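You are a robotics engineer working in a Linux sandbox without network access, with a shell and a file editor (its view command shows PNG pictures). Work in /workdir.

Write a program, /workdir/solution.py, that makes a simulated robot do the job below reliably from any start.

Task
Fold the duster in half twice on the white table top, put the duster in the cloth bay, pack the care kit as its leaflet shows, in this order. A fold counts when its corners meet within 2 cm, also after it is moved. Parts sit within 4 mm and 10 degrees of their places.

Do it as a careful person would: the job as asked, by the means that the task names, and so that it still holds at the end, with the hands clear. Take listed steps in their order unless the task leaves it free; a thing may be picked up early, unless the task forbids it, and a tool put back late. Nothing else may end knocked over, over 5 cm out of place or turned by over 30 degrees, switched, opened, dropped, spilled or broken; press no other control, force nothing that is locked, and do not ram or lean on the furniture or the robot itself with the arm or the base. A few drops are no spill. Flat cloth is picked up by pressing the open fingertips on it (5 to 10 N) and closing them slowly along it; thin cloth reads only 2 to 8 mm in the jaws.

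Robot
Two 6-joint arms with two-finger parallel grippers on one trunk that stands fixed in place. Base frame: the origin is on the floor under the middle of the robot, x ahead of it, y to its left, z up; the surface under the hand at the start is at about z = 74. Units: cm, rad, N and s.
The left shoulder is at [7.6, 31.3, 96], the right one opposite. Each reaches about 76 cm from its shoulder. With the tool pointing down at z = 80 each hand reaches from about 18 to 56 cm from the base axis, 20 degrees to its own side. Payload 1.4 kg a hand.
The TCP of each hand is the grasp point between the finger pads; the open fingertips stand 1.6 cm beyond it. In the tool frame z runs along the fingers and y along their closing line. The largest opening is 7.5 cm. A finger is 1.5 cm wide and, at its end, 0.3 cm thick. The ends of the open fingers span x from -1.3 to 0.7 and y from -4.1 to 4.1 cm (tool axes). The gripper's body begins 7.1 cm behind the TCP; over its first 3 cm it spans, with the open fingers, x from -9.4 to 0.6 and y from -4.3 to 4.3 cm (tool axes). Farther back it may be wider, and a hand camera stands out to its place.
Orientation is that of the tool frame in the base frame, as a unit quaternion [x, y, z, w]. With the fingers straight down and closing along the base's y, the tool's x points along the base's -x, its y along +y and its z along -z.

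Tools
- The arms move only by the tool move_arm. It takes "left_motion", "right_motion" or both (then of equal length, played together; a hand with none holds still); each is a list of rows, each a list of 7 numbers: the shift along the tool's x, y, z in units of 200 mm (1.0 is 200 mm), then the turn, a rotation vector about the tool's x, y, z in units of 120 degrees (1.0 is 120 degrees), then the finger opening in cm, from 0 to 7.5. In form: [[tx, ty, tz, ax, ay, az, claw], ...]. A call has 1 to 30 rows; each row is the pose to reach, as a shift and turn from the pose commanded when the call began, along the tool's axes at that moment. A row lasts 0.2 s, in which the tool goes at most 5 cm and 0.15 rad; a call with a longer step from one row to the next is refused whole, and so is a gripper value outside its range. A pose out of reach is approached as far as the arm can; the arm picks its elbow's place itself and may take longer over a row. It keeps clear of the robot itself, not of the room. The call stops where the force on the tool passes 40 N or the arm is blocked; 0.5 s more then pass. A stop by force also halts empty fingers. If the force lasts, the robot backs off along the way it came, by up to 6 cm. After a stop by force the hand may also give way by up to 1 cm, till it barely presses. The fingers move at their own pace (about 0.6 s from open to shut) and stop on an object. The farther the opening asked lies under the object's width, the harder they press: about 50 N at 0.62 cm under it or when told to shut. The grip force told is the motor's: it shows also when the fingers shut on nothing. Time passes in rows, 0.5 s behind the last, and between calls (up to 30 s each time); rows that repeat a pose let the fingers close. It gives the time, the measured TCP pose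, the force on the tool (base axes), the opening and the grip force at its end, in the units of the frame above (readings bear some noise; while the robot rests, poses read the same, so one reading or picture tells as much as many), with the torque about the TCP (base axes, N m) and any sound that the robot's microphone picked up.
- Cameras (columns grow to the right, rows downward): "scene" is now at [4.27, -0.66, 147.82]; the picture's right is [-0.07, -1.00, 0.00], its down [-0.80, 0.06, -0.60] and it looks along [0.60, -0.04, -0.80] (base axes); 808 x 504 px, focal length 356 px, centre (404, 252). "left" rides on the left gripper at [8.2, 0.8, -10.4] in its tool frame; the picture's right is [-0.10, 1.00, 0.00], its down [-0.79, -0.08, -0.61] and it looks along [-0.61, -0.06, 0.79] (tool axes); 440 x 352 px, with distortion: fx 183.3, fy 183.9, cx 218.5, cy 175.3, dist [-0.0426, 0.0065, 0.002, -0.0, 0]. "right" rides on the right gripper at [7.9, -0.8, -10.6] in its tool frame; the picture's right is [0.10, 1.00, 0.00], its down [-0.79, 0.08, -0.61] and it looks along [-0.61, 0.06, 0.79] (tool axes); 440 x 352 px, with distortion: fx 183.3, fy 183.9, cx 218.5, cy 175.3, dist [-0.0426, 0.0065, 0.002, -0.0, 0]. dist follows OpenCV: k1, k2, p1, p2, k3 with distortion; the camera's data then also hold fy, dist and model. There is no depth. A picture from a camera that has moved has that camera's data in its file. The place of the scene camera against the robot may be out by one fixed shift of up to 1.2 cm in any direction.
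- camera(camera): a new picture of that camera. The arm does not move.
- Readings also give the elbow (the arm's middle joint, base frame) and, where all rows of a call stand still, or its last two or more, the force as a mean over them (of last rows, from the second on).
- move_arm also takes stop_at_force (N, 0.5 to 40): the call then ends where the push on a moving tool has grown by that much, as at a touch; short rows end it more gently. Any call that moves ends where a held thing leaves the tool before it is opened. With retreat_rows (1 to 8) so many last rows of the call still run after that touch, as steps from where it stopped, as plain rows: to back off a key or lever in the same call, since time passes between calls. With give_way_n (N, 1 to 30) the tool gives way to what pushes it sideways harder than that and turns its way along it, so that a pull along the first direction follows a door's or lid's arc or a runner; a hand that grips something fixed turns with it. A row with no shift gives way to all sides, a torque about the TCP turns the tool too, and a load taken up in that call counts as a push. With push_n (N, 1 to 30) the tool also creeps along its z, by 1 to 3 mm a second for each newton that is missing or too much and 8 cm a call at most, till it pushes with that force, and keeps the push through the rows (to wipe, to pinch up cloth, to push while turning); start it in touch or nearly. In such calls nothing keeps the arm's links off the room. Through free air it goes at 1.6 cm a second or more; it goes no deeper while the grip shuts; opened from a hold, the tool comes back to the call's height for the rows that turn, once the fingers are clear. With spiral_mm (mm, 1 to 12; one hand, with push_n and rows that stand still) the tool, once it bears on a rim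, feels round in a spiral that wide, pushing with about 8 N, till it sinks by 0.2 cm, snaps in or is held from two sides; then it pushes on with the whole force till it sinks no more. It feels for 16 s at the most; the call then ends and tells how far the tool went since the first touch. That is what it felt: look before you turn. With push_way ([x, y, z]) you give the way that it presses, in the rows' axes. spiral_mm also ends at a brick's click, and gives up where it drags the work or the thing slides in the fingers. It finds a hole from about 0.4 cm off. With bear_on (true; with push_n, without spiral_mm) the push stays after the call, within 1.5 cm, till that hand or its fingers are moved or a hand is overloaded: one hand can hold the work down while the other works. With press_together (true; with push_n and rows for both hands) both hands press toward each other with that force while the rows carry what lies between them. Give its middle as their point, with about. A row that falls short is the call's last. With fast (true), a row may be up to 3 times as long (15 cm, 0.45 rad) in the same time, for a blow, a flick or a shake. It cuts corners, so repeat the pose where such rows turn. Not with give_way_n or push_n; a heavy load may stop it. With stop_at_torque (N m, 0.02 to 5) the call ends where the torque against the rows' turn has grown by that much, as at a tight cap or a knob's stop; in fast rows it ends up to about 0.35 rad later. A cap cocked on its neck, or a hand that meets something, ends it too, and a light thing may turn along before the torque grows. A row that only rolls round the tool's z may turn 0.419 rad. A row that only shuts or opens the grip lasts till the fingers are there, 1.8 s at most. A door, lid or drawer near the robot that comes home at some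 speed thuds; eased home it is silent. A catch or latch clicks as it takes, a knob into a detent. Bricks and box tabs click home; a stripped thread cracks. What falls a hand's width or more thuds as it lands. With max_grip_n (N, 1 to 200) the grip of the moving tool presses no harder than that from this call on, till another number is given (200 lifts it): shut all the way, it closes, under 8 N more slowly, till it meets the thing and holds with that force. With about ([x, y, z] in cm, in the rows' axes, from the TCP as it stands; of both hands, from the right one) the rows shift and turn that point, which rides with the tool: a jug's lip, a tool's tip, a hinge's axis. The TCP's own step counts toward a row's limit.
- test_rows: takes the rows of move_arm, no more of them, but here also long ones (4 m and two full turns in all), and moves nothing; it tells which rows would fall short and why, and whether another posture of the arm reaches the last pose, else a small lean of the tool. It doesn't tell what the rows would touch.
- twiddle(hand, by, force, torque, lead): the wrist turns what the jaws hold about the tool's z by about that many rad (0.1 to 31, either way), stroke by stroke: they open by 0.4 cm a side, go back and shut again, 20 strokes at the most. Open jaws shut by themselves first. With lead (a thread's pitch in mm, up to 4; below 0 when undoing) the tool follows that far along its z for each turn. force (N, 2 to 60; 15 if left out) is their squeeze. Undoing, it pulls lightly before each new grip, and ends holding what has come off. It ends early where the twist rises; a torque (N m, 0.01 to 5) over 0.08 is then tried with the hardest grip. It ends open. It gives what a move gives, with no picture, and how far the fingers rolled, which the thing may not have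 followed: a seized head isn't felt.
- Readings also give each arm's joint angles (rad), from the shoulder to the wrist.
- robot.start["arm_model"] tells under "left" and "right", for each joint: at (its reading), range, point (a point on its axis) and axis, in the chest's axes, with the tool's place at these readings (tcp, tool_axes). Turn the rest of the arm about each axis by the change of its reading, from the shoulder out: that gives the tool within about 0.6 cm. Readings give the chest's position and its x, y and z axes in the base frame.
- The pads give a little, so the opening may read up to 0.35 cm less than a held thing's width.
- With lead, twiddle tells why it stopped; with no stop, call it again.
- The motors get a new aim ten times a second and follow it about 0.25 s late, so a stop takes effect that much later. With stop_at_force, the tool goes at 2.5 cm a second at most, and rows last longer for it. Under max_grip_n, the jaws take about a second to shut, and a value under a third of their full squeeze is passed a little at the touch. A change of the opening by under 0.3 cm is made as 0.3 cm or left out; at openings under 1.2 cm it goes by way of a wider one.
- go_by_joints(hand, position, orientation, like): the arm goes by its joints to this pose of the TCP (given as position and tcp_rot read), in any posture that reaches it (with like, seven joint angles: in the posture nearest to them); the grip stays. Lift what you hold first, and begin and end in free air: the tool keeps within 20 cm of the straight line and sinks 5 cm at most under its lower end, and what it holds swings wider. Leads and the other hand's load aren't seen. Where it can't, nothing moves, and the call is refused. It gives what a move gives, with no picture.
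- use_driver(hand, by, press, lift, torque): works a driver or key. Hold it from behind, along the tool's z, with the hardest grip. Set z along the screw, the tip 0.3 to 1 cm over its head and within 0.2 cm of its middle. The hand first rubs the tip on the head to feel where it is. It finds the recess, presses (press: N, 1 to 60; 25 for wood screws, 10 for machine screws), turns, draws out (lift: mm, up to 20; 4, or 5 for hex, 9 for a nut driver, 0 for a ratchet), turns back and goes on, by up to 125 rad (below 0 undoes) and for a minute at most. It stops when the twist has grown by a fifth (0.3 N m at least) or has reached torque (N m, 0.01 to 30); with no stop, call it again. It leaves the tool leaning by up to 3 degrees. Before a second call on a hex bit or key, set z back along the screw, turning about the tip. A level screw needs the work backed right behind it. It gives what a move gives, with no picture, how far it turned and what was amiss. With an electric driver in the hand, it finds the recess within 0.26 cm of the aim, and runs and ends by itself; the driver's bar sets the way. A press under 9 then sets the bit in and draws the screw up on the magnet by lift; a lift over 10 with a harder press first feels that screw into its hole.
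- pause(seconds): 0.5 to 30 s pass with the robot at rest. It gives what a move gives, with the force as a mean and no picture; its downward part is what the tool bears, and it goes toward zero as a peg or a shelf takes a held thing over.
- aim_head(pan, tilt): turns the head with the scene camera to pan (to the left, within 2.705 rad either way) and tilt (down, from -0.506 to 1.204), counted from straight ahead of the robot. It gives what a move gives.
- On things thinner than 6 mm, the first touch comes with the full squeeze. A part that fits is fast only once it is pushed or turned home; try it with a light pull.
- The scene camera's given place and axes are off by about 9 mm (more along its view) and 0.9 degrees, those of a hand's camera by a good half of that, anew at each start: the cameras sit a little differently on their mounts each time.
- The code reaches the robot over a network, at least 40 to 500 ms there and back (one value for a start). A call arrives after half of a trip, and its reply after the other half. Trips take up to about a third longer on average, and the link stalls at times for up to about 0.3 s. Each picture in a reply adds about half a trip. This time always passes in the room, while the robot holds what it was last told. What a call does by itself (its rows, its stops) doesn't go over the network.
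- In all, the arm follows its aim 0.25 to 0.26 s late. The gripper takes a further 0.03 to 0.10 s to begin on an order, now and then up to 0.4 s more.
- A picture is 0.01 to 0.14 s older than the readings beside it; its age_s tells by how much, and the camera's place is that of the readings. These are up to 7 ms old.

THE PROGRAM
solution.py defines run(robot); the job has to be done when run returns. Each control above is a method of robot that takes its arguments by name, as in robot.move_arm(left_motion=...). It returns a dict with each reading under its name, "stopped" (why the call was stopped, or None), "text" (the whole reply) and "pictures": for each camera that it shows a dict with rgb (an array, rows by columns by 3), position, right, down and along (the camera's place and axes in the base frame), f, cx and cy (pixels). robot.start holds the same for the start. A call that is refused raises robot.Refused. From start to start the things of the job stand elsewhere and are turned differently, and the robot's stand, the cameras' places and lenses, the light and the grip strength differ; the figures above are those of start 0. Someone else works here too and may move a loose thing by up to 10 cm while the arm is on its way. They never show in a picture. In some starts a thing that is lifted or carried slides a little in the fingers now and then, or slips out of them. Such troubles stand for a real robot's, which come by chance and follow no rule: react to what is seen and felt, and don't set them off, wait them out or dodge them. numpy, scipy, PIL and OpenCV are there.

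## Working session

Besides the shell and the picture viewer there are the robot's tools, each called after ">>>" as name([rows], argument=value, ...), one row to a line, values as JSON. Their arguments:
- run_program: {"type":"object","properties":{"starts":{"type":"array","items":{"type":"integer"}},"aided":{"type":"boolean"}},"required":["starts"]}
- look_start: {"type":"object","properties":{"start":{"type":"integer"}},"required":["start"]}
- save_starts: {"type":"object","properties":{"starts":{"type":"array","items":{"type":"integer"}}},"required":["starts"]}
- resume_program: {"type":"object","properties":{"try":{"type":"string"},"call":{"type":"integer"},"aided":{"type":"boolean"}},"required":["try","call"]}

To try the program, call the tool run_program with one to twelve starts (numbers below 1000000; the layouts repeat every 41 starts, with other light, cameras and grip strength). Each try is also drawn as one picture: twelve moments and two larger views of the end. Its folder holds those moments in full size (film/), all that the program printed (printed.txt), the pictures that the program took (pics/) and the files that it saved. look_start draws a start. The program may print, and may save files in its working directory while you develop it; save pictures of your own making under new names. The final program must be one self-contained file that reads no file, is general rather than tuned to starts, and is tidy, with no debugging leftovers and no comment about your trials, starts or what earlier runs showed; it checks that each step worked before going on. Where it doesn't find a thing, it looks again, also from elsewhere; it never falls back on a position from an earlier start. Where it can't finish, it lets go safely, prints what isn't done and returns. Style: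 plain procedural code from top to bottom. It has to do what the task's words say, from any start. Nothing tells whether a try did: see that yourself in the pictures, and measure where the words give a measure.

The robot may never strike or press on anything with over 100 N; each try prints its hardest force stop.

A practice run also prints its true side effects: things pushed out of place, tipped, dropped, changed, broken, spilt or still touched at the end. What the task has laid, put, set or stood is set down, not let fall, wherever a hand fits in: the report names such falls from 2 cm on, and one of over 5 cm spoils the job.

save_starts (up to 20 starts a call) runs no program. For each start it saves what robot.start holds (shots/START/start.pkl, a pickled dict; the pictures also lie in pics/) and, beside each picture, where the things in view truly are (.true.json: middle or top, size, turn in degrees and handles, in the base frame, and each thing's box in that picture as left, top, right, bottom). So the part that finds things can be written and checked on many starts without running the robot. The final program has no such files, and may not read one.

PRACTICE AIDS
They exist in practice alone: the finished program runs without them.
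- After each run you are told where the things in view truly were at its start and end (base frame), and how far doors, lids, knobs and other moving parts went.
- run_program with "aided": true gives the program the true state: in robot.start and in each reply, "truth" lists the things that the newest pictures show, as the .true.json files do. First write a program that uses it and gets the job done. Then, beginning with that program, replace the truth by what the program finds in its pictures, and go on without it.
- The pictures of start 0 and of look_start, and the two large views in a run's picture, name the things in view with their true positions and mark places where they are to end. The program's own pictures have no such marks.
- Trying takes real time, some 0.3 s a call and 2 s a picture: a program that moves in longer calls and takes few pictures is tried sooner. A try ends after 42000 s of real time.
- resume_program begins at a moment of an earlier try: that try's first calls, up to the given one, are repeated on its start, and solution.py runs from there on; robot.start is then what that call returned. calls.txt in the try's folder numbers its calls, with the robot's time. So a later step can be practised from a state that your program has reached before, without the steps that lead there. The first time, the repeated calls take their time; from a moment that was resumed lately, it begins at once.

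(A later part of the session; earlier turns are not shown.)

```bash
cd /workdir/dev; sed -n 1,500p e_cloth.py
```

```text
# ---------------------------------------------------------------- seeing the duster

CLOTH = 28.8
CLOTH_Z = TABLE_Z + 0.15
SPACING = 0.25


def cloth_mask(view, pale=False):
    """Which pixels show the orange duster. Seen at a flat angle it is pale; against the caddy's card it must not be."""
    view = leaving_out(view, [placed(PARTS[name]["edges"][0], pose) for name, pose in S["parts"].items()])
    caddy = np.vstack([placed(CADDY["edges"][0] * [1, 1, up], S["caddy"]) for up in (0, 1)])
    off_caddy = leaving_out(view, [caddy])["free"] > 0
    red, yellow, _ = np.moveaxis(cv2.GaussianBlur(view["tones"], (0, 0), 0.6), -1, 0)
    core = (red > 0.26) & (red < 0.72) & (yellow > np.where(off_caddy, 0.3 if pale else 0.52, 0.6))
    core = cv2.dilate(cv2.morphologyEx(np.uint8(core), cv2.MORPH_OPEN, np.ones((2, 2))), np.ones((5, 5)))
    return core * (red + yellow > np.where(off_caddy, 0.45 if pale else 0.55, 0.9)) * view["free"]


def cloth_outline(view, middle, reach, z=CLOTH_Z):
    """The duster's outline on the level z within reach of middle, anticlockwise in even steps; or None."""
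    steps = np.arange(-reach, reach, 0.125)
    places = np.stack(np.broadcast_arrays(middle[0] + steps, middle[1] + steps[:, None], z), -1)
    on_table = (np.abs(places[..., :2] - S["table"]) < TABLE_HALF + 2).all(-1)
    covered = sample(np.float32(cloth_mask(view)), project(view, places), 0) * on_table
    contours = cv2.findContours(np.uint8(cv2.GaussianBlur(covered, (0, 0), 1.0) > 0.45), cv2.RETR_EXTERNAL,
                                cv2.CHAIN_APPROX_NONE)[0]
    largest = max(contours, key=cv2.contourArea, default=None)
    if largest is None or cv2.contourArea(largest) < 12 * 64:
        return None
    points = places[largest[:, 0, 1], largest[:, 0, 0], :2]
    points = points if cv2.contourArea(largest, oriented=True) > 0 else points[::-1]
    points = sum(np.roll(points, shift, 0) for shift in (-1, 0, 1)) / 3
    way = np.append(0, np.cumsum(np.linalg.norm(np.diff(points, axis=0), axis=1)))
    return np.stack([np.interp(np.arange(0, way[-1], SPACING), way, column) for column in points.T], 1)


def area_of(outline):
    return cv2.contourArea(np.float32(outline))


def see_cloth(tag=""):
    """The duster's outline from the head; if it does not show there, from the hands that are free."""
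    view = look("scene")
    outline = cloth_outline(view, S["zone"] + [14, 0], 45)
    top(tag, view, outline)  # DEV
    for hand in SIDE:
        if outline is None and not any(map(has_cloth, SIDE)):
            views = overviews(at(S["zone"] + [8, 20 * SIDE[hand]], TABLE_Z), hand)
            outlines = [cloth_outline(view, S["zone"] + [14, 0], 45) for view in views]
            outline = max((one for one in outlines if one is not None), key=area_of, default=None)
    if outline is None:
        raise Failed("the duster is not to be found")
    return outline


def line_of(points):
    """The line through these points: a point on it, its direction, and their mean distance from it."""
    _, sizes, axes = np.linalg.svd(points - points.mean(0), full_matrices=False)
    return points.mean(0), axes[0] * np.sign(axes[0] @ (points[-1] - points[0])), sizes[1] / math.sqrt(len(points))


def leg_of(outline, corner, way, first, last):
    """The outline between two distances from a corner, anticlockwise (way 1) or clockwise."""
    return outline[(corner["index"] + int(way) * np.arange(round(first / SPACING), round(last / SPACING))) % len(outline)]


def corner_at(outline, index, first, last):
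    """The corner at this point of the outline, judged by its legs between two distances from there: its tip, the way
    into the cloth, and a flaw below 1 if it is square. Legs that begin farther off pass over a dog-ear."""
    corner = {"index": index, "tip": outline[index], "legs": last}
    (a, along_a, rough_a), (b, along_b, rough_b) = (line_of(leg_of(outline, corner, way, first, last)) for way in (1, -1))
    angle = wrap(angle_of(along_b) - angle_of(along_a))
    corner["inward"] = heading(angle_of(along_a) + angle % (2 * math.pi) / 2)
    if not 0.6 < angle < 2.5:
        return dict(corner, flaw=9.0)
    crossing = a + along_a * np.linalg.solve(np.column_stack([along_a, -along_b]), b - a)[0]
    blunt = max(0.0, norm(crossing - corner["tip"]) - first + 0.55)
    flaw = norm([(angle - math.pi / 2) / 0.5, max(rough_a, rough_b) / 0.25, blunt / 0.9, 0.6 * (first > 1)])
    tip = corner["tip"] + (crossing - corner["tip"]) * (flaw < 1) * (1.0 if first > 1 else 0.5)
    return dict(corner, tip=tip, flaw=flaw, ear=math.sqrt(2) * np.linalg.norm(outline - tip, axis=1).min())


def corners_of(outline):
    """The corners at all points where the outline sticks out."""
    ahead, behind = np.roll(outline, -8, 0) - outline, outline - np.roll(outline, 8, 0)
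    bend = np.arctan2(behind[:, 0] * ahead[:, 1] - behind[:, 1] * ahead[:, 0], (ahead * behind).sum(1))
    sharpest = np.max([np.roll(bend, shift) for shift in range(-7, 8)], 0)
    legs = [(0.75, 4.75), (2.75, 7.0)] + [(5.5, 11.0)] * (openness(outline) > 0.76)
    return [min((corner_at(outline, i, *leg) for leg in legs), key=lambda corner: corner["flaw"])
            for i in np.nonzero((bend == sharpest) & (bend > 0.6))[0]]


def corner_in(view, corner, reach, z=CLOTH_Z):
    """Fits a right angle to the duster in a close picture, within reach of this corner. Gives it, or None."""
    legs = corner.get("legs", 4.75)
    steps = np.arange(-reach - legs - 1.5, reach + legs + 1.5, 0.1)
    pixels = project(view, np.stack(np.broadcast_arrays(corner["tip"][0] + steps, corner["tip"][1] + steps[:, None], z), -1))
    free = sample(view["free"], pixels, 0)
    inside = cv2.GaussianBlur((2 * sample(np.float32(cloth_mask(view, True)), pixels, 0) - 1) * free, (0, 0), 2.0)
    shifts, best = grid((-reach, -reach), (reach, reach), 0.1), (0.55, None)
    lengths, depths = np.repeat(np.linspace(0.18, 0.95, 13) * legs, 6), np.tile(np.linspace(-0.75, 0.75, 6), 13)
    for turn in np.linspace(-8, 8, 13) / legs ** 2:
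        a, b = (heading(angle_of(corner["inward"]) + turn + side * math.pi / 4) for side in (1, -1))
        probes = np.vstack([np.outer(lengths, a) + np.outer(depths, b), np.outer(lengths, b) + np.outer(depths, a)])
        scores = (sample(inside, (shifts[:, None] + probes - steps[0]) / 0.1) * np.tile(np.sign(depths), 2)).mean(1)
        scores -= 0.02 * np.linalg.norm(shifts, axis=1) + 0.05 * abs(turn)
        if scores.max() > best[0]:
            shift = shifts[scores.argmax()]
            blunt = sample(inside, (shift + np.array([[1.1, 1.1], [1.7, 0.5], [0.5, 1.7]]) @ [a, b] - steps[0]) / 0.1).mean() < 0
            best = (scores.max(), dict(corner, tip=corner["tip"] + shift, inward=unit(a + b), blunt=blunt, fit=scores.max()))
    found = best[1] or corner  # DEV
    keep(view, view["name"] + "_corner", [at(found["tip"] + 3 * k * heading(angle_of(found["inward"]) + s * math.pi / 4), z) for k in (0, 1) for s in (1, -1)])  # DEV
    print("corner", view["name"], "%.2f" % best[0], corner["tip"], found["tip"] - corner["tip"], "%.2f" % wrap(angle_of(found["inward"]) - angle_of(corner["inward"])), near_corner(found["tip"]), "BLUNT" * int(found.get("blunt", 0)))  # DEV
    return best[1]


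def rectangle_of(outline):
    """The rectangle round an outline: its middle, its long side's heading (ahead or to the right), length and width."""
    middle, sizes, angle = cv2.minAreaRect(np.float32(outline))
    angle = wrap(math.radians(angle + 90 * (sizes[1] > sizes[0])) + math.pi / 4, math.pi) - math.pi / 4
    return np.array(middle), angle, max(sizes), min(sizes)


def openness(outline):
    return area_of(outline) / CLOTH ** 2


# ---------------------------------------------------------------- holding the duster

# A scoop has one fingertip on the table this far outside an edge, and the other on the cloth this far inside it.
OUTSIDE, DEEP = 1.2, 4.0
# The hands scoop an edge this far in from its corners, and pinch a corner this far from its tip.
INSET, OFF_TIP = 1.5, 2.7
# Held by a hem, the duster hangs this long. One layer reads less than TWO_LAYERS between the fingers.
HANGS, TWO_LAYERS = 25.8, 0.26
# Laying an end down, the fingers trail by this angle and stop this far short of its place.
TRAIL, HELD = 0.65, 2.3
# The hands keep an edge taut by drawing this much apart.
TAUT = 0.6


class LostHold(Exception):
    """The duster is not in the fingers as it should be."""


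def has_cloth(hand):
    return S["grip"][hand] < 0.5 and gap(hand) > max(0.07, S["grip"][hand] + 0.03)


def tip_of(hand):
    return placed(TIP, S["pose"][hand])


def between_hands():
    return (tip_of("left") - tip_of("right"))[:2]


def holding(hand, spot, height, R, towards=None):
    """The pose with the fingertips at this height over spot, leaning outwards as far as the reach needs."""
    tip = at(spot, S["felt table"][hand] + height)
    axis = at(left_of(heading(bearing(hand, spot)) if towards is None else towards), 0)
    for lean in np.arange(0, 1.2, 0.025):
        leant = rot(-lean * axis) @ R
        if margin(hand, tip - leant @ TIP, leant, slice(1, 4)) > 0.1:
            break
    return tip - leant @ TIP, leant


def pitch_for(span):
    """How far two hands that face each other lean apart, with their fingertips this far from each other."""
    return max(0.22, 1.12 - 0.045 * span)


def facing(end, ahead, span, stations):
    """The ways of both hands, facing each other across a line that runs ahead to end, through stations: how far
    short of that end, how high, and how much the fingers trail."""
    along = left_of(ahead)
    return {hand: [holding(hand, end + side * span / 2 * along - short * ahead, height,
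                           rot(at(along * sum(trail), 0)) @ tool(angle_of(-side * along), pitch_for(span)), ahead)
                   for short, height, *trail in stations] for hand, side in SIDE.items()}


def abreast(stations, span):
    """The same over the zone, through stations (how far from its near end, how high)."""
    return facing(S["zone"], heading(0), span, [(-x, height) for x, height in stations])


def in_caddy_frame(spots):
    return (spots - S["caddy"][0][:2]) @ S["caddy"][1][:2, :2]


def level_at(spot):
    """How high over the table the duster rests at this spot."""
    x, y = in_caddy_frame(spot)
    if abs(x) > CADDY_HALF[0] or abs(y) > CADDY_HALF[1]:
        return 0.0
    return FLOOR_Z if x > BAY_X - BAY_HALF else FOAM_Z


def cloth_obstacles():
    """What a hand has to keep off when it reaches for the duster, which may lie on the caddy or in its bay."""
    things = obstacles(("duster", "caddy", "bay"))
    pieces = [(-11, 0, 6.35, 11, FOAM_Z - 0.6)] + [(BAY_X + 10.8 * x, 10.8 * y, 0.5 + 10.5 * abs(y), 0.5 + 10.5 * abs(x), RIM_Z)
                                                   for x, y in ((1, 0), (-1, 0), (0, 1), (0, -1))]
    for k, (x, y, half_x, half_y, height) in enumerate(pieces):
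        things[k] = (chain(S["caddy"], (np.array([x, y, 0]), np.eye(3))), np.array([half_x, half_y, height]), False)
    return things


def pinching(hand, spot, yaws, pitch):
    """The first pose with both fingertips on spot, closing across one of yaws and clear of everything; or None."""
    things = cloth_obstacles()
    for yaw in yaws:
        for lean in sorted(pitch + np.arange(-0.7, 0.6, 0.1), key=lambda lean: abs(lean - pitch - 0.01)):
            R = tool(yaw, lean)
            pose = (at(spot, TABLE_Z + level_at(spot) + 0.7 * abs(math.sin(lean))) - R @ TIP, R)
            if -0.55 < lean < 0.75 and min(margin(hand, *raised(pose, up)) for up in (0, 5)) > 0.08 and \
                    clearance(placed(hand_points(5.5), raised(pose, 0.3)), things) > 0.6 and has_room(hand, pose):
                return pose
    return None


def hold_at(hand, spot, yaws, pitch, opening=DEEP + OUTSIDE, corner=None, still=(0, 0)):
    """A plan for a pinch, or None if the hand cannot get there. The hand's camera will aim it by the corner. The
    finger on the side that still points to keeps its place while they close."""
    pose = pinching(hand, spot, yaws, pitch)
    return pose and {"pose": pose, "spot": spot, "yaws": np.array(yaws), "pitch": pitch, "opening": opening,
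                     "corner": corner, "still": np.array(still)}


def corner_hold(hand, corner, way, pitch, inset, depth, outside=OUTSIDE):
    """The plan for pinching the edge that leaves a corner anticlockwise (way 1) or clockwise: inset along that edge,
    with one fingertip at this depth inside it and the other one outside."""
    along, inward = (heading(angle_of(corner["inward"]) + side * way * math.pi / 4) for side in (-1, 1))
    return hold_at(hand, corner["tip"] + along * inset + inward * (depth - outside) / 2,
                   angle_of(along) + np.array([0, 0.25, -0.25]), pitch, depth + outside, corner, inward * (outside > 0))


def fit_together(holds):
    """Whether both hands can take their holds, and the poses a little higher, without meeting each other."""
    if not all(holds.values()):
        return False
    poses = {hand: holds[hand]["pose"] for hand in SIDE}
    clouds = [placed(hand_points(5.5), pose) for pose in poses.values()]
    nearer = 0.5 * unit(poses["right"][0] - poses["left"][0]) - [0, 1.2, 0]
    places = {hand: [poses[hand][0] + nearer * side * inward + UP * up
                     for inward, up in ((-6, 14), (1, 14), (1, 9), (1, 5), (1, 0.5))] for hand, side in SIDE.items()}
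    ways = {hand: [(p, reachable_pose(hand, p, wrist_angles(hand, *poses[hand]))) for p in places[hand]] for hand in SIDE}
    return cKDTree(clouds[0]).query(clouds[1])[0].min() > 2.5 and accepted(ways)


def approach(goals):
    """Takes the empty hands over everything to these poses; one after the other if they meet on the way."""
    ways = {hand: way_over(hand, goal) for hand, goal in goals.items()}
    if not travel({hand: way[:1] * (max(map(len, ways.values())) - len(way)) + way for hand, way in ways.items()}):
        withdraw([hand for hand in SIDE if not has_cloth(hand)])
        if not all(go_over(hand, goal) for hand, goal in sorted(goals.items(), key=lambda pair: -pair[1][0][0])):
            raise LostHold


def press(frames, force, **options):
    """Runs the rows with the fingertips pressed on what lies under them."""
    down = np.mean([R.T @ -UP for _, R, _ in frames[0].values()], 0)
    return play(frames, push_n=force, push_way=[float(v) for v in unit(down)], **options)


def give_of(hand, pose):
    """How far a pressed arm gives: outwards, and along its fingers."""
    return 0.018 * (pose[0] - BASE[hand])[:2] + 1.3 * pose[1][:2, 2]


def bear_evenly(poses, force):
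    """Presses the open fingertips down at these poses and rolls the hands till both tips bear alike."""
    shifts = {hand: -give_of(hand, pose) for hand, pose in poses.items()}
    turns = {hand: at(0.025 * left_of(heading(bearing(hand, p))), 0) for hand, (p, R) in poses.items()}
    gains, levers = {hand: 0.02 for hand in poses}, {hand: 0.0 for hand in poses}
    for rows in (7, 3, 3, 3, 3, 3):
        press([{hand: (S["aim"][hand][0] + at(shifts[hand] * share, -0.04 * (k + 1)),
                       rot(turns[hand] * share) @ S["aim"][hand][1], S["grip"][hand]) for hand in poses}
               for k, share in enumerate(np.linspace(0, 1, rows) if rows > 3 else np.ones(rows))], force)
        bearing_well = []
        for hand, pose in poses.items():
            axis = unit(np.cross(pose[1][:, 1], UP))
            twist, load = axis @ S["last"][hand + "_wrist_torque"], S["last"][hand + "_ft_force"][2]
            lever = np.clip(100 * twist / max(load, 3.0) / (S["grip"][hand] / 2), -1, 1)
            gains[hand] *= 0.55 if lever * levers[hand] < -0.1 else 1.0
            shifts[hand], turns[hand] = 0.5 * (placed(TIP, pose) - tip_of(hand))[:2], gains[hand] * lever * axis
            levers[hand] = lever
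            bearing_well.append(abs(lever) < 0.45 and load > 0.7 * force)
            print("   bear", hand, "%.2f" % lever, load, -2 * shifts[hand])  # DEV
        if all(bearing_well):
            break
    for hand, pose in poses.items():
        S["felt table"][hand] = TABLE_Z + np.clip((tip_of(hand) - placed(TIP, pose))[2] - 0.1, -0.7, 0.7)


def pinch(holds, force):
    """Pinches up the cloth as planned and lifts it a little."""
    poses, openings = ({hand: hold[key] for hand, hold in holds.items()} for key in ("pose", "opening"))
    if not play(rows_through([{hand: (*raised(pose, up), openings[hand]) for hand, pose in poses.items()}
                              for up in (3.0, 1.2, 0.8)], 3.0)):
        raise LostHold
    behind = {hand: np.clip(S["aim"][hand][0] - S["pose"][hand][0], -0.8, 0.8) for hand in poses}
    play([{hand: (p + behind[hand] * [1, 1, 0.5] + UP * 0.5, R, openings[hand]) for hand, (p, R) in poses.items()}] * 2)
    bear_evenly(poses, force)
    down = {hand: tip_of(hand) - placed(TIP, pose) for hand, pose in poses.items()}  # DEV
    for _ in range(3):
        openings = {hand: min(openings[hand], gap(hand)) * (gap(hand) > 0.5) for hand in poses}
        shares = [*np.linspace(0, 1, round(max(openings.values()) / 0.4) + 1), 1]
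        if press([{hand: (S["aim"][hand][0] + at(holds[hand]["still"] * 0.5 * share * opening, -0.04 * (k + 1)),
                          S["aim"][hand][1], float(opening * (1 - share))) for hand, opening in openings.items()}
                  for k, share in enumerate(shares)], force):
            break
    S["grip"].update({hand: 0.0 for hand in poses})
    got = {hand: tip_of(hand) - placed(TIP, pose) for hand, pose in poses.items()}  # DEV
    play(rows_through([{hand: (*raised(S["aim"][hand], 4.0), 0.0) for hand in poses}] * 2, 2.0))
    resync(*poses)
    if max(map(gap, poses)) > 0.5:
        set_grip(poses, [0.0] * 4)
    picture(list(poses)[0])  # DEV
    for hand in poses: print("   pinch", hand, placed(TIP, poses[hand])[:2], "open %.1f" % holds[hand]["opening"], "down", down[hand], "got", got[hand], "gap", gap(hand), near_corner3(tip_of(hand)))  # DEV


def aimed(hand, hold, layers, reach=2.5):
    """The same plan after a look with the hand's camera; None if the duster is no longer there, or its corner is
    not found where several layers are to be taken."""
    view, corner, spot = look(hand), hold["corner"], hold["spot"]
    z = CLOTH_Z + 0.1 * (layers - 1) + level_at(spot)
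    seen = corner and corner_in(view, corner, reach, z)
    if seen is None:
        pixels = project(view, np.column_stack([grid(spot - 3.5, spot + 3.5, 0.5), np.full(225, z)]))
        covered = sample(np.float32(cloth_mask(view, True)), pixels, 0).sum()
        return hold if covered >= 0.15 * sample(view["free"], pixels, 0).sum() and layers == 1 else None
    turn = wrap(angle_of(seen["inward"]) - angle_of(corner["inward"]))
    R = rot([0, 0, turn])[:2, :2]
    return hold_at(hand, seen["tip"] + R @ (spot - corner["tip"]), hold["yaws"] + turn, hold["pitch"], hold["opening"],
                   seen, R @ hold["still"]) or (hold if layers == 1 else None)


def hovering(hold):
    """The pose over a hold from which the hand's camera also sees its corner."""
    p, R = hold["pose"]
    to_corner = hold["corner"]["tip"] - hold["spot"] if hold["corner"] else np.zeros(2)
    return p + at(unit(to_corner) * max(0.3 * norm(to_corner), norm(to_corner) - 2.5), 5.0), R


def take_up(holds, force=6, layers=1):
    """The hands go to their holds and pinch up the duster; one that gets nothing tries again, reaching farther in.
    Gives the holds taken."""
    S["grip"].update({hand: hold["opening"] for hand, hold in holds.items()})
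    approach({hand: hovering(hold) for hand, hold in holds.items()})
    hands = list(holds)
    for _ in range(3):
        holds = dict(holds, **{hand: aimed(hand, holds[hand], layers) for hand in hands})
        if not all(holds.values()):
            break
        pinch({hand: holds[hand] for hand in hands}, force)
        hands = [hand for hand in holds if not has_cloth(hand)]
        if not hands:
            return holds
        for hand in hands:
            hold, (more, steady) = holds[hand], (0.8, 0.5) if layers == 1 else (0.5, 1.0)
            holds[hand] = dict(hold, opening=min(OPEN, hold["opening"] + more), spot=hold["spot"] + more / 2 * hold["still"],
                               still=steady * hold["still"])
        play([{hand: (*hovering(holds[hand]), holds[hand]["opening"]) for hand in hands}] * 3)
    raise LostHold


def carry_cloth(ways, step=3.0):
    """Takes the hands that hold the duster along their ways. After a stop they go on if they still hold it."""
    frames = rows_through(frames_along(ways, step))
    for _ in range(4):
        if play(frames) or not all(map(has_cloth, ways)):
            break
        nearest = np.argmin([sum(norm(frame[hand][0] - S["pose"][hand][0]) for hand in ways) for frame in frames])
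        frames = frames[min(nearest + 2, len(frames) - 1):]
    if not all(has_cloth(hand) and norm(way[-1][0] - S["pose"][hand][0]) < 8 for hand, way in ways.items()):
        raise LostHold


def let_go(*hands, wide=3.0):
    """Opens the fingers close over the table and lifts them off the cloth."""
    play([{hand: (*raised(S["aim"][hand], 0.05 * k), wide * min(k, 5) / 5) for hand in hands} for k in range(1, 7)])
    travel({hand: [raised(S["aim"][hand], 7.0)] for hand in hands}, step=2.5)


def withdraw(hands=tuple(SIDE)):
    """Takes the hands up and apart, then out of the head's view."""
    ways = {}
    for hand in hands:
        p, R = S["aim"][hand]
        if abs(p[1]) < 40:
            away = p + [max(0.0, 28 - p[0]), 8 * SIDE[hand], 7 * (p[2] < 92)]
            ways[hand] = [(away, wrist_pose(hand, away, wrist_angles(hand, p, R)))]
    if ways:
        travel(ways)
    park(*hands)


def trailing_way(hand):
    """A way that lifts the duster off the table and draws it across the zone, so that its farthest corner trails."""
    side, here = SIDE[hand], tip_of(hand)[:2]
    first, last = S["zone"] + [7, -16 * side], S["zone"] + [12, 18 * side]
    way = [(here, 8 + 2 * level_at(here)), (0.6 * here + 0.4 * (S["zone"] + [12, 0]), 28), (first + [2, 6 * side], 39), (first, 39),
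           (0.9 * first + 0.1 * last, 34), (0.1 * first + 0.9 * last, 4), (last, 2)]
    return [holding(hand, spot, height, tool(-0.7 * side, 0.3)) for spot, height in way]


def lay_aside():
    """After a mishap: lays down in the zone what a hand still holds, and takes the hands away."""
    resync(*SIDE)
    holders = [hand for hand in SIDE if has_cloth(hand)]
    high = any(tip_of(hand)[2] > TABLE_Z + 8 for hand in holders)
    if len(holders) == 2 and high:
        travel(abreast([(2, 20), (20, 2)], max(11.0, norm(between_hands()) - 1)))
    empty = [hand for hand in SIDE if hand not in holders]
    S["grip"].update({hand: 3.0 for hand in empty})
    withdraw(empty)
    if len(holders) == 1 and high:
        travel({holders[0]: trailing_way(holders[0])})
    if holders:
        travel({hand: [raised(S["aim"][hand], min(0.0, TABLE_Z + level_at(tip_of(hand)[:2]) + 2 - tip_of(hand)[2]))]
                for hand in holders})
        let_go(*holders)
    withdraw()


# ---------------------------------------------------------------- spreading the duster

def hanging_stations(x):
    """Stations that lift the duster from where the hands hold it till it hangs free at x."""
    here = (tip_of("left") + tip_of("right"))[0] / 2 - S["zone"][0]
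    return [(0.85 * here + 0.15 * x, 13), (0.4 * here + 0.6 * x, 25), (x, HANGS + 4)]


def lay_out(span, length=None):
    """Lifts the duster by both hands and lays it down going away from the robot, so that its lower end trails.
    If it is not known how long it hangs, the hands first draw it taut."""
    first, last = (max(21.0 - S["zone"][0], -7), (1.5, 1.6)) if length else (-4.0, (3, 2.2))
    carry_cloth(abreast(hanging_stations(first), span))
    while span - norm(between_hands()) < 1.2 and span < 40 and not length:
        span += 2.5
        carry_cloth(abreast([(first, HANGS + 4)], span))
    if not length:
        span = norm(between_hands())
        length = HANGS - 6 * (span > 31)
    print("taut at", round(norm(between_hands()), 1), gap("left"), gap("right"))  # DEV
    # The lower end first only grazes the table, so that it trails and does not tuck under.
    graze = [(first, length + 0.8)] * 4 + [(5, length - 0.9), (9, length - 3)]
    carry_cloth(abreast(graze + [(length + last[0], last[1])], span), 2.0)
    S["trailing"] = S["zone"]


def edge_hold(hand, corner, way, pitch, top_only):
    """The plan for taking an edge at its corner, or beside a dog-ear. With both fingertips on the cloth it takes only
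    the top layer."""
    inset = corner["ear"] + 1 if corner.get("ear", 0) > 2.4 else INSET
    return corner_hold(hand, corner, way, pitch, *((inset + 0.6, 5.7, -0.5) if top_only else (inset, DEEP)))


def by_edge(outline, corners):
    """Hangs the duster by the corners of an edge that faces the robot. If it lay open, it is then folded in half;
    else it is laid out again."""
    top_only, pitch = openness(outline) < 0.6, pitch_for(norm(corners["left"]["tip"] - corners["right"]["tip"]) - 2 * INSET)
    holds = {hand: edge_hold(hand, corner, SIDE[hand], pitch, top_only) for hand, corner in corners.items()}
    if not fit_together(holds):
        return False
    top("edge", pts=[hold["spot"] for hold in holds.values()], outline=outline); print("EDGE", top_only)  # DEV
    if openness(outline) > 0.72: mark("edge%d" % _N[0])  # DEV
    seen = [hold["corner"] for hold in take_up(holds).values()]
    length, span = norm(seen[0]["tip"] - seen[1]["tip"]), norm(between_hands())
    whole = openness(outline) > 0.72 and length > CLOTH - 0.6 and span > 25 and not any(corner.get("blunt", True) for corner in seen)
    print("   edge %.2f span %.2f" % (length, span), whole, gap("left"), gap("right"))  # DEV
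    if not (whole and max(map(gap, SIDE)) < TWO_LAYERS and first_fold(span + TAUT)):
        lay_out(span, HANGS - top_only)
        smooth_far_hem()
    return True


def smooth_far_hem():
    """Lets go of the hem by which the duster was laid out, and pats its corners flat."""
    held = (tip_of("left") + tip_of("right"))[:2] / 2
    slip_off(heading(0), min(5.0, S["table"][0] + 9 - held[0]))
    far = {hand: corner_in(look(hand), corner, 2.0) for hand, corner in end_corners(held + [HELD, 0], heading(0), CLOTH).items()}
    print("SMOOTH", tr())  # DEV
    if any(far.values()):
        pat({hand: corner for hand, corner in far.items() if corner})


def turn_out(near, far, holds, mirrored):
    """The near hand takes a corner, the other one the edge beside it. They hang the duster and lay it out sideways,
    so that the corner's other edge comes to face the robot."""
    take_up(holds)
    side, span = SIDE[near], np.clip(norm(between_hands()), 17.0, 19.5)
    across, out = heading(-0.44 * side), heading(1.13 * side)
    inner = np.array([max(32.5, S["zone"][0] + 3), max(-10.0, S["table"][1] - 7) if near == "left" else 10.0])
    start, way = (inner - out * 2, out) if mirrored else (inner + out * (HANGS + 3), -out)
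```

```bash
cd /workdir/dev; sed -n 500,980p e_cloth.py
```

```text
    def ways(stations):
        return {near: [holding(near, spot, height, tool(angle_of(across), 0.3)) for spot, height in stations],
                far: [holding(far, spot + span * across, max(height, 3.5), tool(bearing(far, spot + span * across)))
                      for spot, height in stations]}

    carry_cloth({hand: [raised(S["aim"][hand], 8.0)] for hand in SIDE})
    carry_cloth(ways([(start + 8 * way + [2, 0], HANGS + 6), (start, HANGS + 6)]))
    stations = ((0, HANGS + 1.5), (2, HANGS - 1), (HANGS + 1, 3.5), (HANGS + 4, 0.8))
    carry_cloth(ways([(start + way * gone, height) for gone, height in stations]))
    let_go(*SIDE, wide=5.0)
    S["trailing"] = start


def by_corner(outline, corner, way):
    """Takes a square corner and the straight edge that leaves it this way round."""
    leg = leg_of(outline, corner, way, 0, 26)
    near, far = sorted(SIDE, key=lambda hand: SIDE[hand] * (leg[81] - corner["tip"])[1])
    at_corner = edge_hold(near, corner, way, 0.3, openness(outline) < 0.6)
    for k in (81, 89, 73, 95) if at_corner else ():
        spot = leg[k] + 3.0 * way * left_of(unit(leg[k + 8] - leg[k - 8]))
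        holds = {near: at_corner, far: hold_at(far, spot, bearing(far, spot) + np.array([0, 0.5, -0.5, 1, -1]), 0.0)}
        if fit_together(holds):
            top("turn", pts=[hold["spot"] for hold in holds.values()], outline=outline); print("TURN", near, way)  # DEV
            turn_out(near, far, holds, way != SIDE[near])
            return True
    return False


def end_hold(hand, end, other):
    """The plan for pinching a point that sticks out, facing the other hand's point."""
    along = other - end["tip"]
    inward = unit(end["inward"] + 0.3 * unit(along))
    return hold_at(hand, end["tip"] + OFF_TIP * inward, [angle_of(inward + weight * unit(along)) for weight in (0.5, 2, 9)],
                   pitch_for(norm(along) - 4))


def by_ends(outline, left, right):
    """Takes two points that stick out and lays the duster out between them."""
    holds = {"left": end_hold("left", left, right["tip"]), "right": end_hold("right", right, left["tip"])}
    if not fit_together(holds):
        return False
    top("ends", pts=[hold["spot"] for hold in holds.values()], outline=outline); print("ENDS")  # DEV
    take_up(holds)
    lay_out(max(norm(between_hands()) - 1, 15.0))
    let_go(*SIDE)
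    return True


def by_point(outline, edge, inward):
    """One hand takes the top layer near the border and draws the duster across the zone. The other one takes the
    corner that trails, and both lay it out."""
    for hand in sorted(SIDE, key=lambda hand: norm(edge - BASE[hand][:2]) + 15 * SIDE[hand] * inward[1]):
        hold = hold_at(hand, edge + 4.2 * inward, angle_of(inward) + np.array([0, 0.5, -0.5, math.pi, 1, -1]), 0.1, 4.6)
        if hold:
            break
    else:
        return False
    top("trail", pts=[hold["spot"]], outline=outline); print("TRAIL")  # DEV
    take_up({hand: hold})
    carry_cloth({hand: trailing_way(hand)}, 3.5)
    other, held = other_hand(hand), tip_of(hand)[:2]
    tail = max(corners_of(see_cloth("tail")), key=lambda end: norm(end["tip"] - held), default=None)
    hold = tail and norm(tail["tip"] - held) > 18 and end_hold(other, tail, held)
    if hold and gap(hand) < 0.45:
        take_up({other: hold})
        lay_out(max(norm(between_hands()) - 1, 15.0))
        let_go(*SIDE)
    else:
        let_go(hand)
        S["trailing"] = tail["tip"] if tail else S["zone"]
    return True


def ways_to_spread(outline):
    """What the duster might be taken by: (merit, the step, its arguments)."""
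    corners, middle, is_open, found = corners_of(outline), outline.mean(0), openness(outline) > 0.33, []
    for first in corners:
        from_tail, flaw = norm(first["tip"] - S["trailing"]), min(first["flaw"], 1.5)
        found.append((8 + 25 * (not is_open) + 0.5 * norm(first["tip"] - middle) - 0.2 * from_tail - 2 * flaw, by_point,
                      (first["tip"], unit(first["inward"] + unit(middle - first["tip"])))))
        for way in (1, -1):
            rough = line_of(leg_of(outline, first, way, 1, 21))[2]
            if flaw < 1 and rough < 0.55 and is_open:
                found.append((39 - 8 * flaw - 0.3 * from_tail - 10 * rough, by_corner, (first, way)))
        for second in corners:
            between, along = first["tip"] - second["tip"], (second["index"] - first["index"]) % len(outline) * SPACING
            length, flaws = norm(between), (flaw, min(second["flaw"], 1.5))
            if unit(between)[1] > 0.5 and length > 17:
                merit = min(length, 28) - 4 * sum(flaws) - 0.3 * (first["tip"] + second["tip"] - 2 * middle)[0]
                found.append((merit - 10 * (along > length + 8 and openness(outline) > 0.6), by_ends, (first, second)))
                if max(flaws) < 1.1 and 24.5 < length < CLOTH + 1.4 and 21 < along < length + 1.5 and openness(outline) > 0.45:
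                    merit = 65 if length > CLOTH - 1.2 else 40
                    found.append((merit - sum(flaws), by_edge, ({"left": first, "right": second},)))
    for k in range(0, len(outline), 16):
        found.append((0.0, by_point, (outline[k - 4], left_of(unit(outline[k] - outline[k - 8])))))
    return found


def spread_more(outline, chance):
    """Makes the most promising step towards a duster that hangs by one hem; chance varies the choice."""
    def rank(way):
        return chance * S["dice"].normal() - way[0] + 15 * (way[1] is not by_corner and way[1].__name__ == S["last step"])

    for _, step, arguments in sorted(ways_to_spread(outline), key=rank):
        if step(outline, *arguments):
            S["last step"] = step.__name__
            return
    raise Failed("the duster lies out of reach")


# ---------------------------------------------------------------- folding

# How far short of the far end, and how high, the hands pass as they lay half of the duster down and turn back over it.
FOLDING = [(1, HANGS - 0.9), (5, 23), (10.5, 20), (15, 17.3), (18.3, 14.5), (16, 11), (13, 9.2), (9.5, 6.3, 0.3 * TRAIL)]


def end_corners(end, outward, width):
    """By hand, the corners of an end of this width as they should be."""
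    along = left_of(outward) * np.sign(outward[0])
    return {hand: {"tip": end + side * width / 2 * along, "inward": unit(-outward - side * along), "legs": 7.0}
            for hand, side in SIDE.items()}


def open_along(way, steps, hands=tuple(SIDE)):
    """Lets go of what was laid down going this way. The fingers on that side keep their place while the others open;
    each step gives the opening, and how far the hands have gone on and up."""
    start, frames = {hand: S["aim"][hand] for hand in hands}, []
    for opening, ahead, up in steps:
        frames.append({})
        for hand, (p, R) in start.items():
            tip = placed(TIP, (p, R)) + R[:, 1] * np.sign(R[:2, 1] @ -way) * opening / 2 + at(way * ahead, up)
            frames[-1][hand] = (*holding(hand, tip[:2], tip[2] - S["felt table"][hand], R), opening)
    play(frames)


def slip_off(way, reach=5.0):
    """The fingers open a little as they go on, so that the hem unrolls between them and slides out."""
    steps = [(0.7, 0.6, 0)] + [(1.5, ahead, 0) for ahead in np.arange(1.4, reach, 0.67)]
    open_along(way, steps + [(1.5, reach + 0.3, 1.0), (1.5, reach + 0.3, 3.5)])


def lay_on(far, span):
    """Lays the hem that the hands hold on the far corners. Gives these as last seen."""
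    ahead = -left_of(unit(far["left"]["tip"] - far["right"]["tip"]))
    for stations in ([(HELD + 3.0, 3.1, TRAIL)] * 2, [(HELD + 0.8, 1.6, TRAIL)] + [(HELD, 1.1, TRAIL)] * 2):
        ends = {hand: corner["tip"] + (S["aim"][hand][0] - S["pose"][hand][0])[:2] * [0, 1] for hand, corner in far.items()}
        carry_cloth(facing((ends["left"] + ends["right"]) / 2, ahead, span, stations), 1.2)
        if len(stations) == 2:
            far = {hand: corner_in(look(hand), dict(corner, legs=4.75), 1.5, CLOTH_Z + 0.2) or corner for hand, corner in far.items()}
    for hand in SIDE: keep(look(hand), "down"); print("DOWN", hand, "tip-far", (tip_of(hand)[:2] - far[hand]["tip"]) @ np.array([ahead, left_of(ahead)]).T, tr() and [(np.array(c) + at(gauge(), 0) - tip_of(hand)).round(1).tolist() for c in tr()[0] if norm(c - tip_of(hand)) < 7])  # DEV
    slip_off(ahead)
    return far, ahead


def pat(corners):
    """A pinch leaves a corner curled. The shut fingertips brush these corners outwards and hold them flat."""
    def poses(inside, height):
        return {hand: holding(hand, corner["tip"] + inside * corner["inward"], levels[hand] + height, tool(-0.5 * SIDE[hand]))
                for hand, corner in corners.items()}

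    def run_through(stations, step):
        play(rows_through([{hand: (*pose, 0.0) for hand, pose in poses(*station).items()} for station in stations], step))

    levels = {hand: level_at(corner["tip"]) for hand, corner in corners.items()}
    S["grip"].update({hand: 0.0 for hand in corners})
    travel({hand: [pose] for hand, pose in poses(5.5, 4.0).items()})
    run_through([(5.5, 1.2)] + [(5.5, -0.4)] * 3, 1.0)
    levels = {hand: tip_of(hand)[2] - S["felt table"][hand] for hand in corners}
    print("   pat levels", levels, [S["last"][hand + "_ft_force"] for hand in corners])  # DEV
    run_through([(5.5, 0.9), (5.5, 0.7), (0.8, 0.6)], 0.7)
    patted("swept", corners)  # DEV
    run_through([(0.8, 1.5), (2.5, 4.0)], 1.5)
    corners = {hand: corner_in(look(hand), corner, 3.0, CLOTH_Z + level_at(corner["tip"])) or corner for hand, corner in corners.items()}
    run_through([(1.3, 2.5)] + [(0.8, -0.6)] * 15, 1.0)
    patted("held", corners)  # DEV
    run_through([(0.8, 1.0), (1.5, 4.0)], 1.5)
    patted("free", corners)  # DEV


def first_fold(span):
    """With a hem in the hands: hangs the duster, lays its lower half down towards the robot and the hem on its far
    end. Tells whether that end came to lie flat; if not, the hands still hold the duster."""
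    end = np.array([max(43.0, S["zone"][0] + 14.5), max(0.5, S["zone"][1])])
    carry_cloth(abreast(hanging_stations(end[0] + 8 - S["zone"][0]), span))
    carry_cloth(facing(end, heading(0), span, [(-8, HANGS + 2)] + [(-8, HANGS + 0.8)] * 4 + FOLDING), 1.5)
    far = {hand: corner_in(look(hand), corner, 4.0) for hand, corner in end_corners(end, heading(0), CLOTH).items()}
    between = all(far.values()) and far["left"]["tip"] - far["right"]["tip"]
    print("FAR", between, norm(between), tr())  # DEV
    if abs(norm(between) - CLOTH - 0.3) > 1.3 or min(corner["fit"] for corner in far.values()) < 0.72:
        return False
    far, ahead = lay_on(far, span)
    S["folds"] = 1
    for hand in SIDE: keep(look(hand), "laid" + hand)  # DEV
    print("LAID", strip_err(ahead))  # DEV
    pat(far)
    S["askew"] = not layers_meet(far, 1.8, 1.9)
    return True


def unfold(outline):
    """Takes the top layer of a first fold that has gone wrong and lays the duster out again."""
    middle, angle, length, width = rectangle_of(outline)
    ahead = heading(angle + math.pi / 2)
    holds = {hand: corner_hold(hand, corner, -SIDE[hand], pitch_for(length - 5), 2.5, 6.6, -2.0)
             for hand, corner in end_corners(middle + ahead * width / 2, ahead, length).items()}
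    print("UNFOLD")  # DEV
    if fit_together(holds):
        take_up(holds)
        lay_out(norm(between_hands()), HANGS - 2.2)
        smooth_far_hem()


def turn_strip(outline):
    """Presses both hands on the duster that is folded once and turns it on the table till it points ahead."""
    middle, first, _, _ = rectangle_of(outline)
    goal, frames = np.array([max(49.0, S["zone"][0] + 17), S["zone"][1] + 1]), []
    for share in [0] * 5 + list(np.linspace(0, 1, 20)) + [1] * 2:
        angle, centre = first * (1 - share), middle + share * (goal - middle)
        frames.append({hand: holding(hand, centre - side * 9 * heading(angle), 0.5, rot([-0.3 * side * math.cos(angle), 0, 0])
                                     @ tool(angle + 0.455 - 0.925 * side)) for hand, side in SIDE.items()})
    S["grip"].update({hand: 0.0 for hand in SIDE})
    approach({hand: raised(pose, 4.0) for hand, pose in frames[0].items()})
    if play(rows_through([{hand: (*raised(pose, up), 0.0) for hand, pose in frames[0].items()} for up in (1.5, 0.3, 0.3)], 2.0)):
        press([{hand: (p - at(give_of(hand, (p, R)), 0) * min(k / 4, 1), R, 0.0) for hand, (p, R) in frame.items()}
               for k, frame in enumerate(frames)], 4)
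    travel({hand: [(S["aim"][hand][0] + [0, side, 3.0], S["aim"][hand][1])] for hand, side in SIDE.items()}, 2.0)


def at_hem(ahead, trail, pitch):
    return rot(at(left_of(ahead) * trail, 0)) @ tool(angle_of(ahead) - math.pi / 2, pitch)


def at_crease(ahead, trail, yaw):
    return rot(at(left_of(ahead) * trail, 0)) @ rot(at(0.45 * ahead, 0)) @ tool(angle_of(ahead) + yaw)


def take_both_layers(corners, ahead):
    """Takes the near end of the strip. A scoop would leave the lower of the two loose corners lying. So the right hand
    lifts the crease, and the left one slides a finger under both hems beside the corners that still lie."""
    def crease_up(share):
        spot = crease + share ** 2 * (3.0 * ahead + 3.8 * along)
        return holding("right", spot, 8.4 * share, at_crease(ahead, 0.4 * share ** 2, 0.0), ahead)

    def under_hem(depth, height, opening=6.0):
        R = at_hem(ahead, -0.6, 0.6)
        lower_tip = at(corner["tip"] + depth * ahead - 3.7 * along, TABLE_Z + height) + behind
        return lower_tip + R[:, 1] * np.sign(R[:2, 1] @ ahead) * opening / 2 - R @ TIP, R, float(opening)

    along, corner, behind = left_of(ahead), dict(corners["left"], legs=4.75), np.zeros(3)
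    hold = corner_hold("right", corners["right"], 1, 0.12, 2.7, 2.6)
    if hold is None:
        raise LostHold
    take_up({"right": hold}, layers=2)
    crease, S["grip"]["left"] = tip_of("right")[:2], 6.0
    carry_cloth({"right": [crease_up(0.35)]}, 1.0)
    approach({"left": under_hem(-1.5, 4.0)[:2]})
    corner = corner_in(look("left"), corner, 2.0, CLOTH_Z + 0.1) or dict(corner, tip=corner["tip"] - 0.6 * along)
    play(rows_through([{"left": under_hem(-1.5, height), "right": (*crease_up(share), 0.0)}
                       for share, height in ((0.6, 3.0), (0.8, 2.0), (1, 2.0), (1, 2.0))], 1.0))
    behind = np.clip(S["aim"]["left"][0] - S["pose"]["left"][0], -1.5, 1.5)
    print("behind", behind); show("ready", ahead)  # DEV
    play(rows_through([{"left": under_hem(depth, 1.1)} for depth in (-0.7, 1.6, 1.6)], 0.8))
    show("in", ahead)  # DEV
    for height in (1.1, 1.6):
        if play([{"left": under_hem(1.6, height, opening)} for opening in (*np.arange(gap("left"), 0.6, -0.4), 0, 0, 0)]):
            break
    show("shut", ahead)  # DEV
    if not all(map(has_cloth, SIDE)):
        play(rows_through([{"left": under_hem(-3, 4.0, 3.0)}], 0.5))
        travel({"right": [crease_up(share) for share in (0.8, 0.6, 0.4, 0.15)]}, 1.0)
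        raise LostHold


def with_strip(corner, span, stations):
    """The ways of the hands that hold the strip's end, through stations: how far short of this far left corner, how
    high, and how much the fingers trail. The twist of the crease in the right hand takes up some cloth."""
    ahead = heading(angle_of(corner["inward"]) + 0.75 * math.pi)
    left = corner["tip"] - 4.2 * left_of(ahead)
    right = left - span * left_of(ahead)
    return {"left": [holding("left", left - short * ahead, height, at_hem(ahead, trail, 0.3), ahead)
                     for short, height, trail in stations],
            "right": [holding("right", right - short * ahead, 0.85 * height, at_crease(ahead, max(trail, 0.4), -1.1), ahead)
                      for short, height, trail in stations]}


def second_fold(outline):
    """Folds the strip into a square: takes its near end, draws the strip into reach, and lays that end on the far one."""
    middle, angle, length, width = rectangle_of(outline)
    ahead = heading(angle)
    corners = end_corners(middle - ahead * length / 2, -ahead, width)
    set_layers(ahead); S["P0"] = corners["left"]["tip"]; print("START", layers(ahead))  # DEV
    take_both_layers(corners, ahead)
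    S["askew"], span = True, norm(tip_of("left") - tip_of("right")) + TAUT
    drawn = max(42.0, S["zone"][0] + 14) - corners["left"]["tip"][0]
    far = {"tip": corners["left"]["tip"] + drawn * ahead, "inward": heading(angle - 0.75 * math.pi), "legs": 4.75}
    carry_cloth(with_strip(far, span, [(drawn - 4, 6.5, -0.2), (13, 12.5, 0), (18.5, 15.8, 0)]), 1.5)
    for reach, stations in ((7.0, [(16, 11.8, 0), (12, 10.2, 0.1), (8.5, 7.6, 0.35)]), (2.5, [(4.7, 4.2, TRAIL)] * 2),
                            (1.5, [(2.8, 2.4, TRAIL)] + [(2.6, 1.4, TRAIL)] * 2)):
        show("lay", ahead)  # DEV
        seen = corner_in(look("left"), far, reach, CLOTH_Z + 0.3)
        far = seen or far
        behind = (S["aim"]["left"][0] - S["pose"]["left"][0])[:2] * [0, 1]
        carry_cloth(with_strip(dict(far, tip=far["tip"] + behind), span, stations), 1.3)
    show("down", ahead)  # DEV
    ahead = heading(angle_of(far["inward"]) + 0.75 * math.pi)
    open_along(ahead, [(0.8, 0.4, 0), (1.6, 1, 0), (2.4, 1.6, 0), (3.2, 2.2, 0.2), (4, 3, 0.6), (4, 3.5, 1.6), (4, 3.8, 3), (4, 3.8, 4)])
    S.update({"folds": 2, "askew": False, "open corner": angle_of(-far["inward"])})
    keep(look("left"), "Lreleased"); print("RELEASED", layers(ahead))  # DEV


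# ---------------------------------------------------------------- putting the duster in the bay

def diagonal_of(outline):
    """The middle of the folded duster, and the way from there to its open corner."""
    middle, angle, length, width = rectangle_of(outline)
    S["open corner"] += wrap(angle + math.pi / 4 - S["open corner"], math.pi / 2)
    out = heading(S["open corner"])
    return middle, out * (width + length) / math.sqrt(8)


def beside_bay(distance=CADDY_HALF[1] + 14):
    return placed(np.array([BAY_X, distance, 0]), S["caddy"])[:2]


def turn_to_bay():
    """How far the folded duster has to turn for its second crease to face the bay."""
    return wrap(angle_of(S["caddy"][1][:, 1]) + math.pi / 4 - S["open corner"])


def is_beside_bay(outline):
    middle, _ = diagonal_of(outline)
    return norm(middle - beside_bay()) < 2.5 and abs(turn_to_bay()) < 0.25


def slide_to_bay(outline):
    """Presses the open fingertips on the folded duster and slides it beside the bay, its second crease foremost."""
    middle, diagonal = diagonal_of(outline)
    turn = turn_to_bay()
    poses = [holding("right", middle + share * (beside_bay() - middle), 0.7,
                     tool(bearing("right", (middle + beside_bay()) / 2) + turn * (share - 0.5)))
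             for share in list(np.linspace(0, 1, 27)) + [1] * 3]
    S["grip"]["right"] = 7.0
    approach({"right": raised(poses[0], 4.0)})
    if play(rows_through([{"right": (*raised(poses[0], up), 7.0)} for up in (1.5, 0.5, 0.5)], 2.0)):
        bear_evenly({"right": poses[0]}, 4)
        p0, R0 = S["aim"]["right"]
        press([{"right": (p + p0 - poses[0][0], R0 @ poses[0][1].T @ R, 7.0)} for p, R in poses], 4)
        S["open corner"] += turn
    st("right", "slid")  # DEV
    straight("right", *raised(S["aim"]["right"], 5.0), step=1.5)


def stow(outline):
    """Scoops up the middle of the second crease, which wraps all layers, and tows the duster over the rim into the bay."""
    middle, diagonal = diagonal_of(outline)
    hold = corner_hold("right", {"tip": middle + left_of(diagonal), "inward": -unit(left_of(diagonal))}, 1, 0.1, CLOTH / 4, 3.0)
    if hold is None:
        raise LostHold
    take_up({"right": hold}, 7, 4)
    watch("right", "got"); print("GOT", layers(heading(S["open corner"] - math.pi / 4)))  # DEV
    here, ahead = tip_of("right")[:2], S["caddy"][1][:, 0]
    stations = [(here - 2 * left_of(ahead), 2.2, 0.5)]
    stations += [(beside_bay(y), height, 1) for y, height in ((13, 5.0), (9, 5.3), (3, 5.0), (-1.5, 3.6), (-5.5, 1.9))]
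    carry_cloth({"right": [holding("right", spot, height, rot(ahead * TRAIL * share) @ tool(angle_of(ahead), 0.1))
                           for spot, height, share in stations]}, 1.0)
    watch("right", "tow"); print("TOW", layers(heading(math.pi / 2)))  # DEV
    open_along(-left_of(ahead), [(0.8, 0.4, 0), (1.6, 1, 0), (2.4, 1.6, 0), (3.2, 2.2, 0.2), (4, 3, 0.8), (4, 3, 2), (4, 3, 4), (4, 3, 6)], ["right"])
    S["folds"] = 3


def corner_views(corners):
    """Close pictures of these corners, from outside and from so low down that the edges of the layers show."""
    poses = {}
    for hand, corner in corners.items():
        spot = corner["tip"] + 6.5 * corner["inward"]
        yaw = bearing(hand, spot) + np.clip(wrap(angle_of(corner["inward"]) - bearing(hand, spot)), -1.7, 1.7)
        poses[hand] = holding(hand, spot, 2.4 + 8 * level_at(spot), tool(yaw, 0.62 - 0.5 * level_at(spot)))
        S["grip"][hand] = OPEN
    if all(norm(pose[0] - S["aim"][hand][0]) < 12 for hand, pose in poses.items()):
        travel({hand: [raised(pose, 1.5), pose, pose] for hand, pose in poses.items()})
    else:
        approach(poses)
    return {hand: look(hand) for hand in corners}


def edge_marks(light):
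    """Where this even picture of a corner shows sharp lines; those along its rows or columns may be faint."""
    detail, marks = cv2.GaussianBlur(light, (0, 0), 1.5) - cv2.GaussianBlur(light, (0, 0), 3.2), 0
    for across, down, least in ((0.1, 0.1, 0.014), (12, 0.1, 0.011), (0.1, 12, 0.011)):
        drawn_out = cv2.GaussianBlur(detail, (0, 0), sigmaX=across, sigmaY=down)
        contrast = cv2.GaussianBlur(np.hypot(drawn_out, 3 * np.hypot(*np.gradient(drawn_out))), (0, 0), 1.5)
        crest = contrast > 0.7 * cv2.dilate(contrast, np.ones((15, 15))) * (across != down)
        marks |= np.uint8(crest & (contrast > max(least, 2.6 * np.median(contrast[100:, 100:]))))
    _, labels, sizes, _ = cv2.connectedComponentsWithStats(marks)
    return marks * (sizes[:, 2:4].max(1) > 24)[labels]


def top_corner(view, corner, z):
    """The corner of the top layer: the nearest point to the outline's corner that can be reached from well inside
    without crossing an edge."""
    legs = np.array([heading(angle_of(corner["inward"]) + side * math.pi / 4) for side in (1, -1)])
    spots = corner["tip"] + np.dstack(np.meshgrid(*[np.arange(-2, 8, 0.05)] * 2)) @ legs
    light = np.log(np.float32(view["rgb"]) + 10) @ np.float32([0.4, 0.4, 0.2])
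    marks = edge_marks(sample(light, project(view, np.dstack([spots, np.full(spots.shape[:2], z)]))))
    smooth = cv2.erode(1 - marks, np.ones((31, 31)), borderValue=0)
    smooth[:45] = smooth[:, :45] = 0
    labels = cv2.connectedComponents(smooth)[1]
    inner = labels[140:, 140:]
    if not inner.any():
        return spots[-1, -1]
    top = cv2.dilate(np.uint8(labels == np.bincount(inner[inner > 0]).argmax()), np.ones((43, 43)))
    return spots[top > 0][np.linalg.norm(spots[top > 0] - corner["tip"], axis=1).argmin()]


def layers_meet(corners, short, over=math.inf):
    """Whether at these corners the top layer ends less than short from the outline's corner, and less than over
    from where the corner is given."""
    views, meet = corner_views(corners), True
    for hand, corner in corners.items():
        z = CLOTH_Z + 0.2 + level_at(corner["tip"] + 5 * corner["inward"])
        seen = corner_in(views[hand], dict(corner, legs=6.0), 3.0, z)
        tip = seen and top_corner(views[hand], seen, z)
        meet &= bool(seen and norm(tip - seen["tip"]) < short and norm(tip - corner["tip"]) < over)
        checked(hand, views[hand], corners, seen, tip)  # DEV
    meet = oracle(meet)  # DEV
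    return meet


def open_corner(outline):
    middle, diagonal = diagonal_of(outline)
    return {"tip": middle + diagonal, "inward": -unit(diagonal)}


def is_strip(outline):
    _, _, length, width = rectangle_of(outline)
    print("is_strip", width, length, area_of(outline) / (width * length))  # DEV
    return 13.9 < width < 15.7 and 28 < length < 31.5 and area_of(outline) > 0.9 * width * length


def is_square(outline):
    _, _, length, width = rectangle_of(outline)
    print("is_square", width, length, area_of(outline) / (width * length))  # DEV
    return 13.5 < width and length < 16.3 and area_of(outline) > 0.84 * width * length


def is_in_bay(outline):
    return np.abs(in_caddy_frame(outline) - [BAY_X, 0]).max() < BAY_HALF + 0.6


# ---------------------------------------------------------------- the cloth's place

def choose_zone():
    """The middle of the near end of the patch of table on which the duster is spread."""
    x, y = S["table"]
    S["zone"] = np.array([max(25.0, x - 33), max(y + 1.5, -1.5)])
    S["felt table"] = {hand: TABLE_Z for hand in SIDE}


def in_zone(spots, extra=0.0):
    x, y = (spots - S["zone"]).T
    return (x < 40 + extra) & (y < 26 + extra)


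def note_duster(outline):
    (x, y), sizes, angle = cv2.minAreaRect(np.float32(outline))
    S["duster"] = ((np.array([x, y, TABLE_Z]), rot([0, 0, math.radians(angle)])), np.append(sizes, 4.4) / 2, False)


def clear_zone():
    """Stands the parts that are in the duster's way farther to the left."""
    for _ in range(16):
        check_parts()
        extra = {name: 5.0 if name == "bottle" else PARTS[name]["size"][0] / 2 - 1 for name in S["parts"]}
        names = [name for name, pose in S["parts"].items() if in_zone(pose[0][:2], extra[name])]
        names.sort(key=lambda name: (name != "bottle", norm(S["parts"][name][0][:2] - BASE["left"][:2])))
        if not any(shift_part("left", name, S["zone"] + [8, 40], lambda spots: ~in_zone(spots, extra[name] + 1.5))
                   for name in names):
            print("zone left with", names)  # DEV
            break
        park("left")
```

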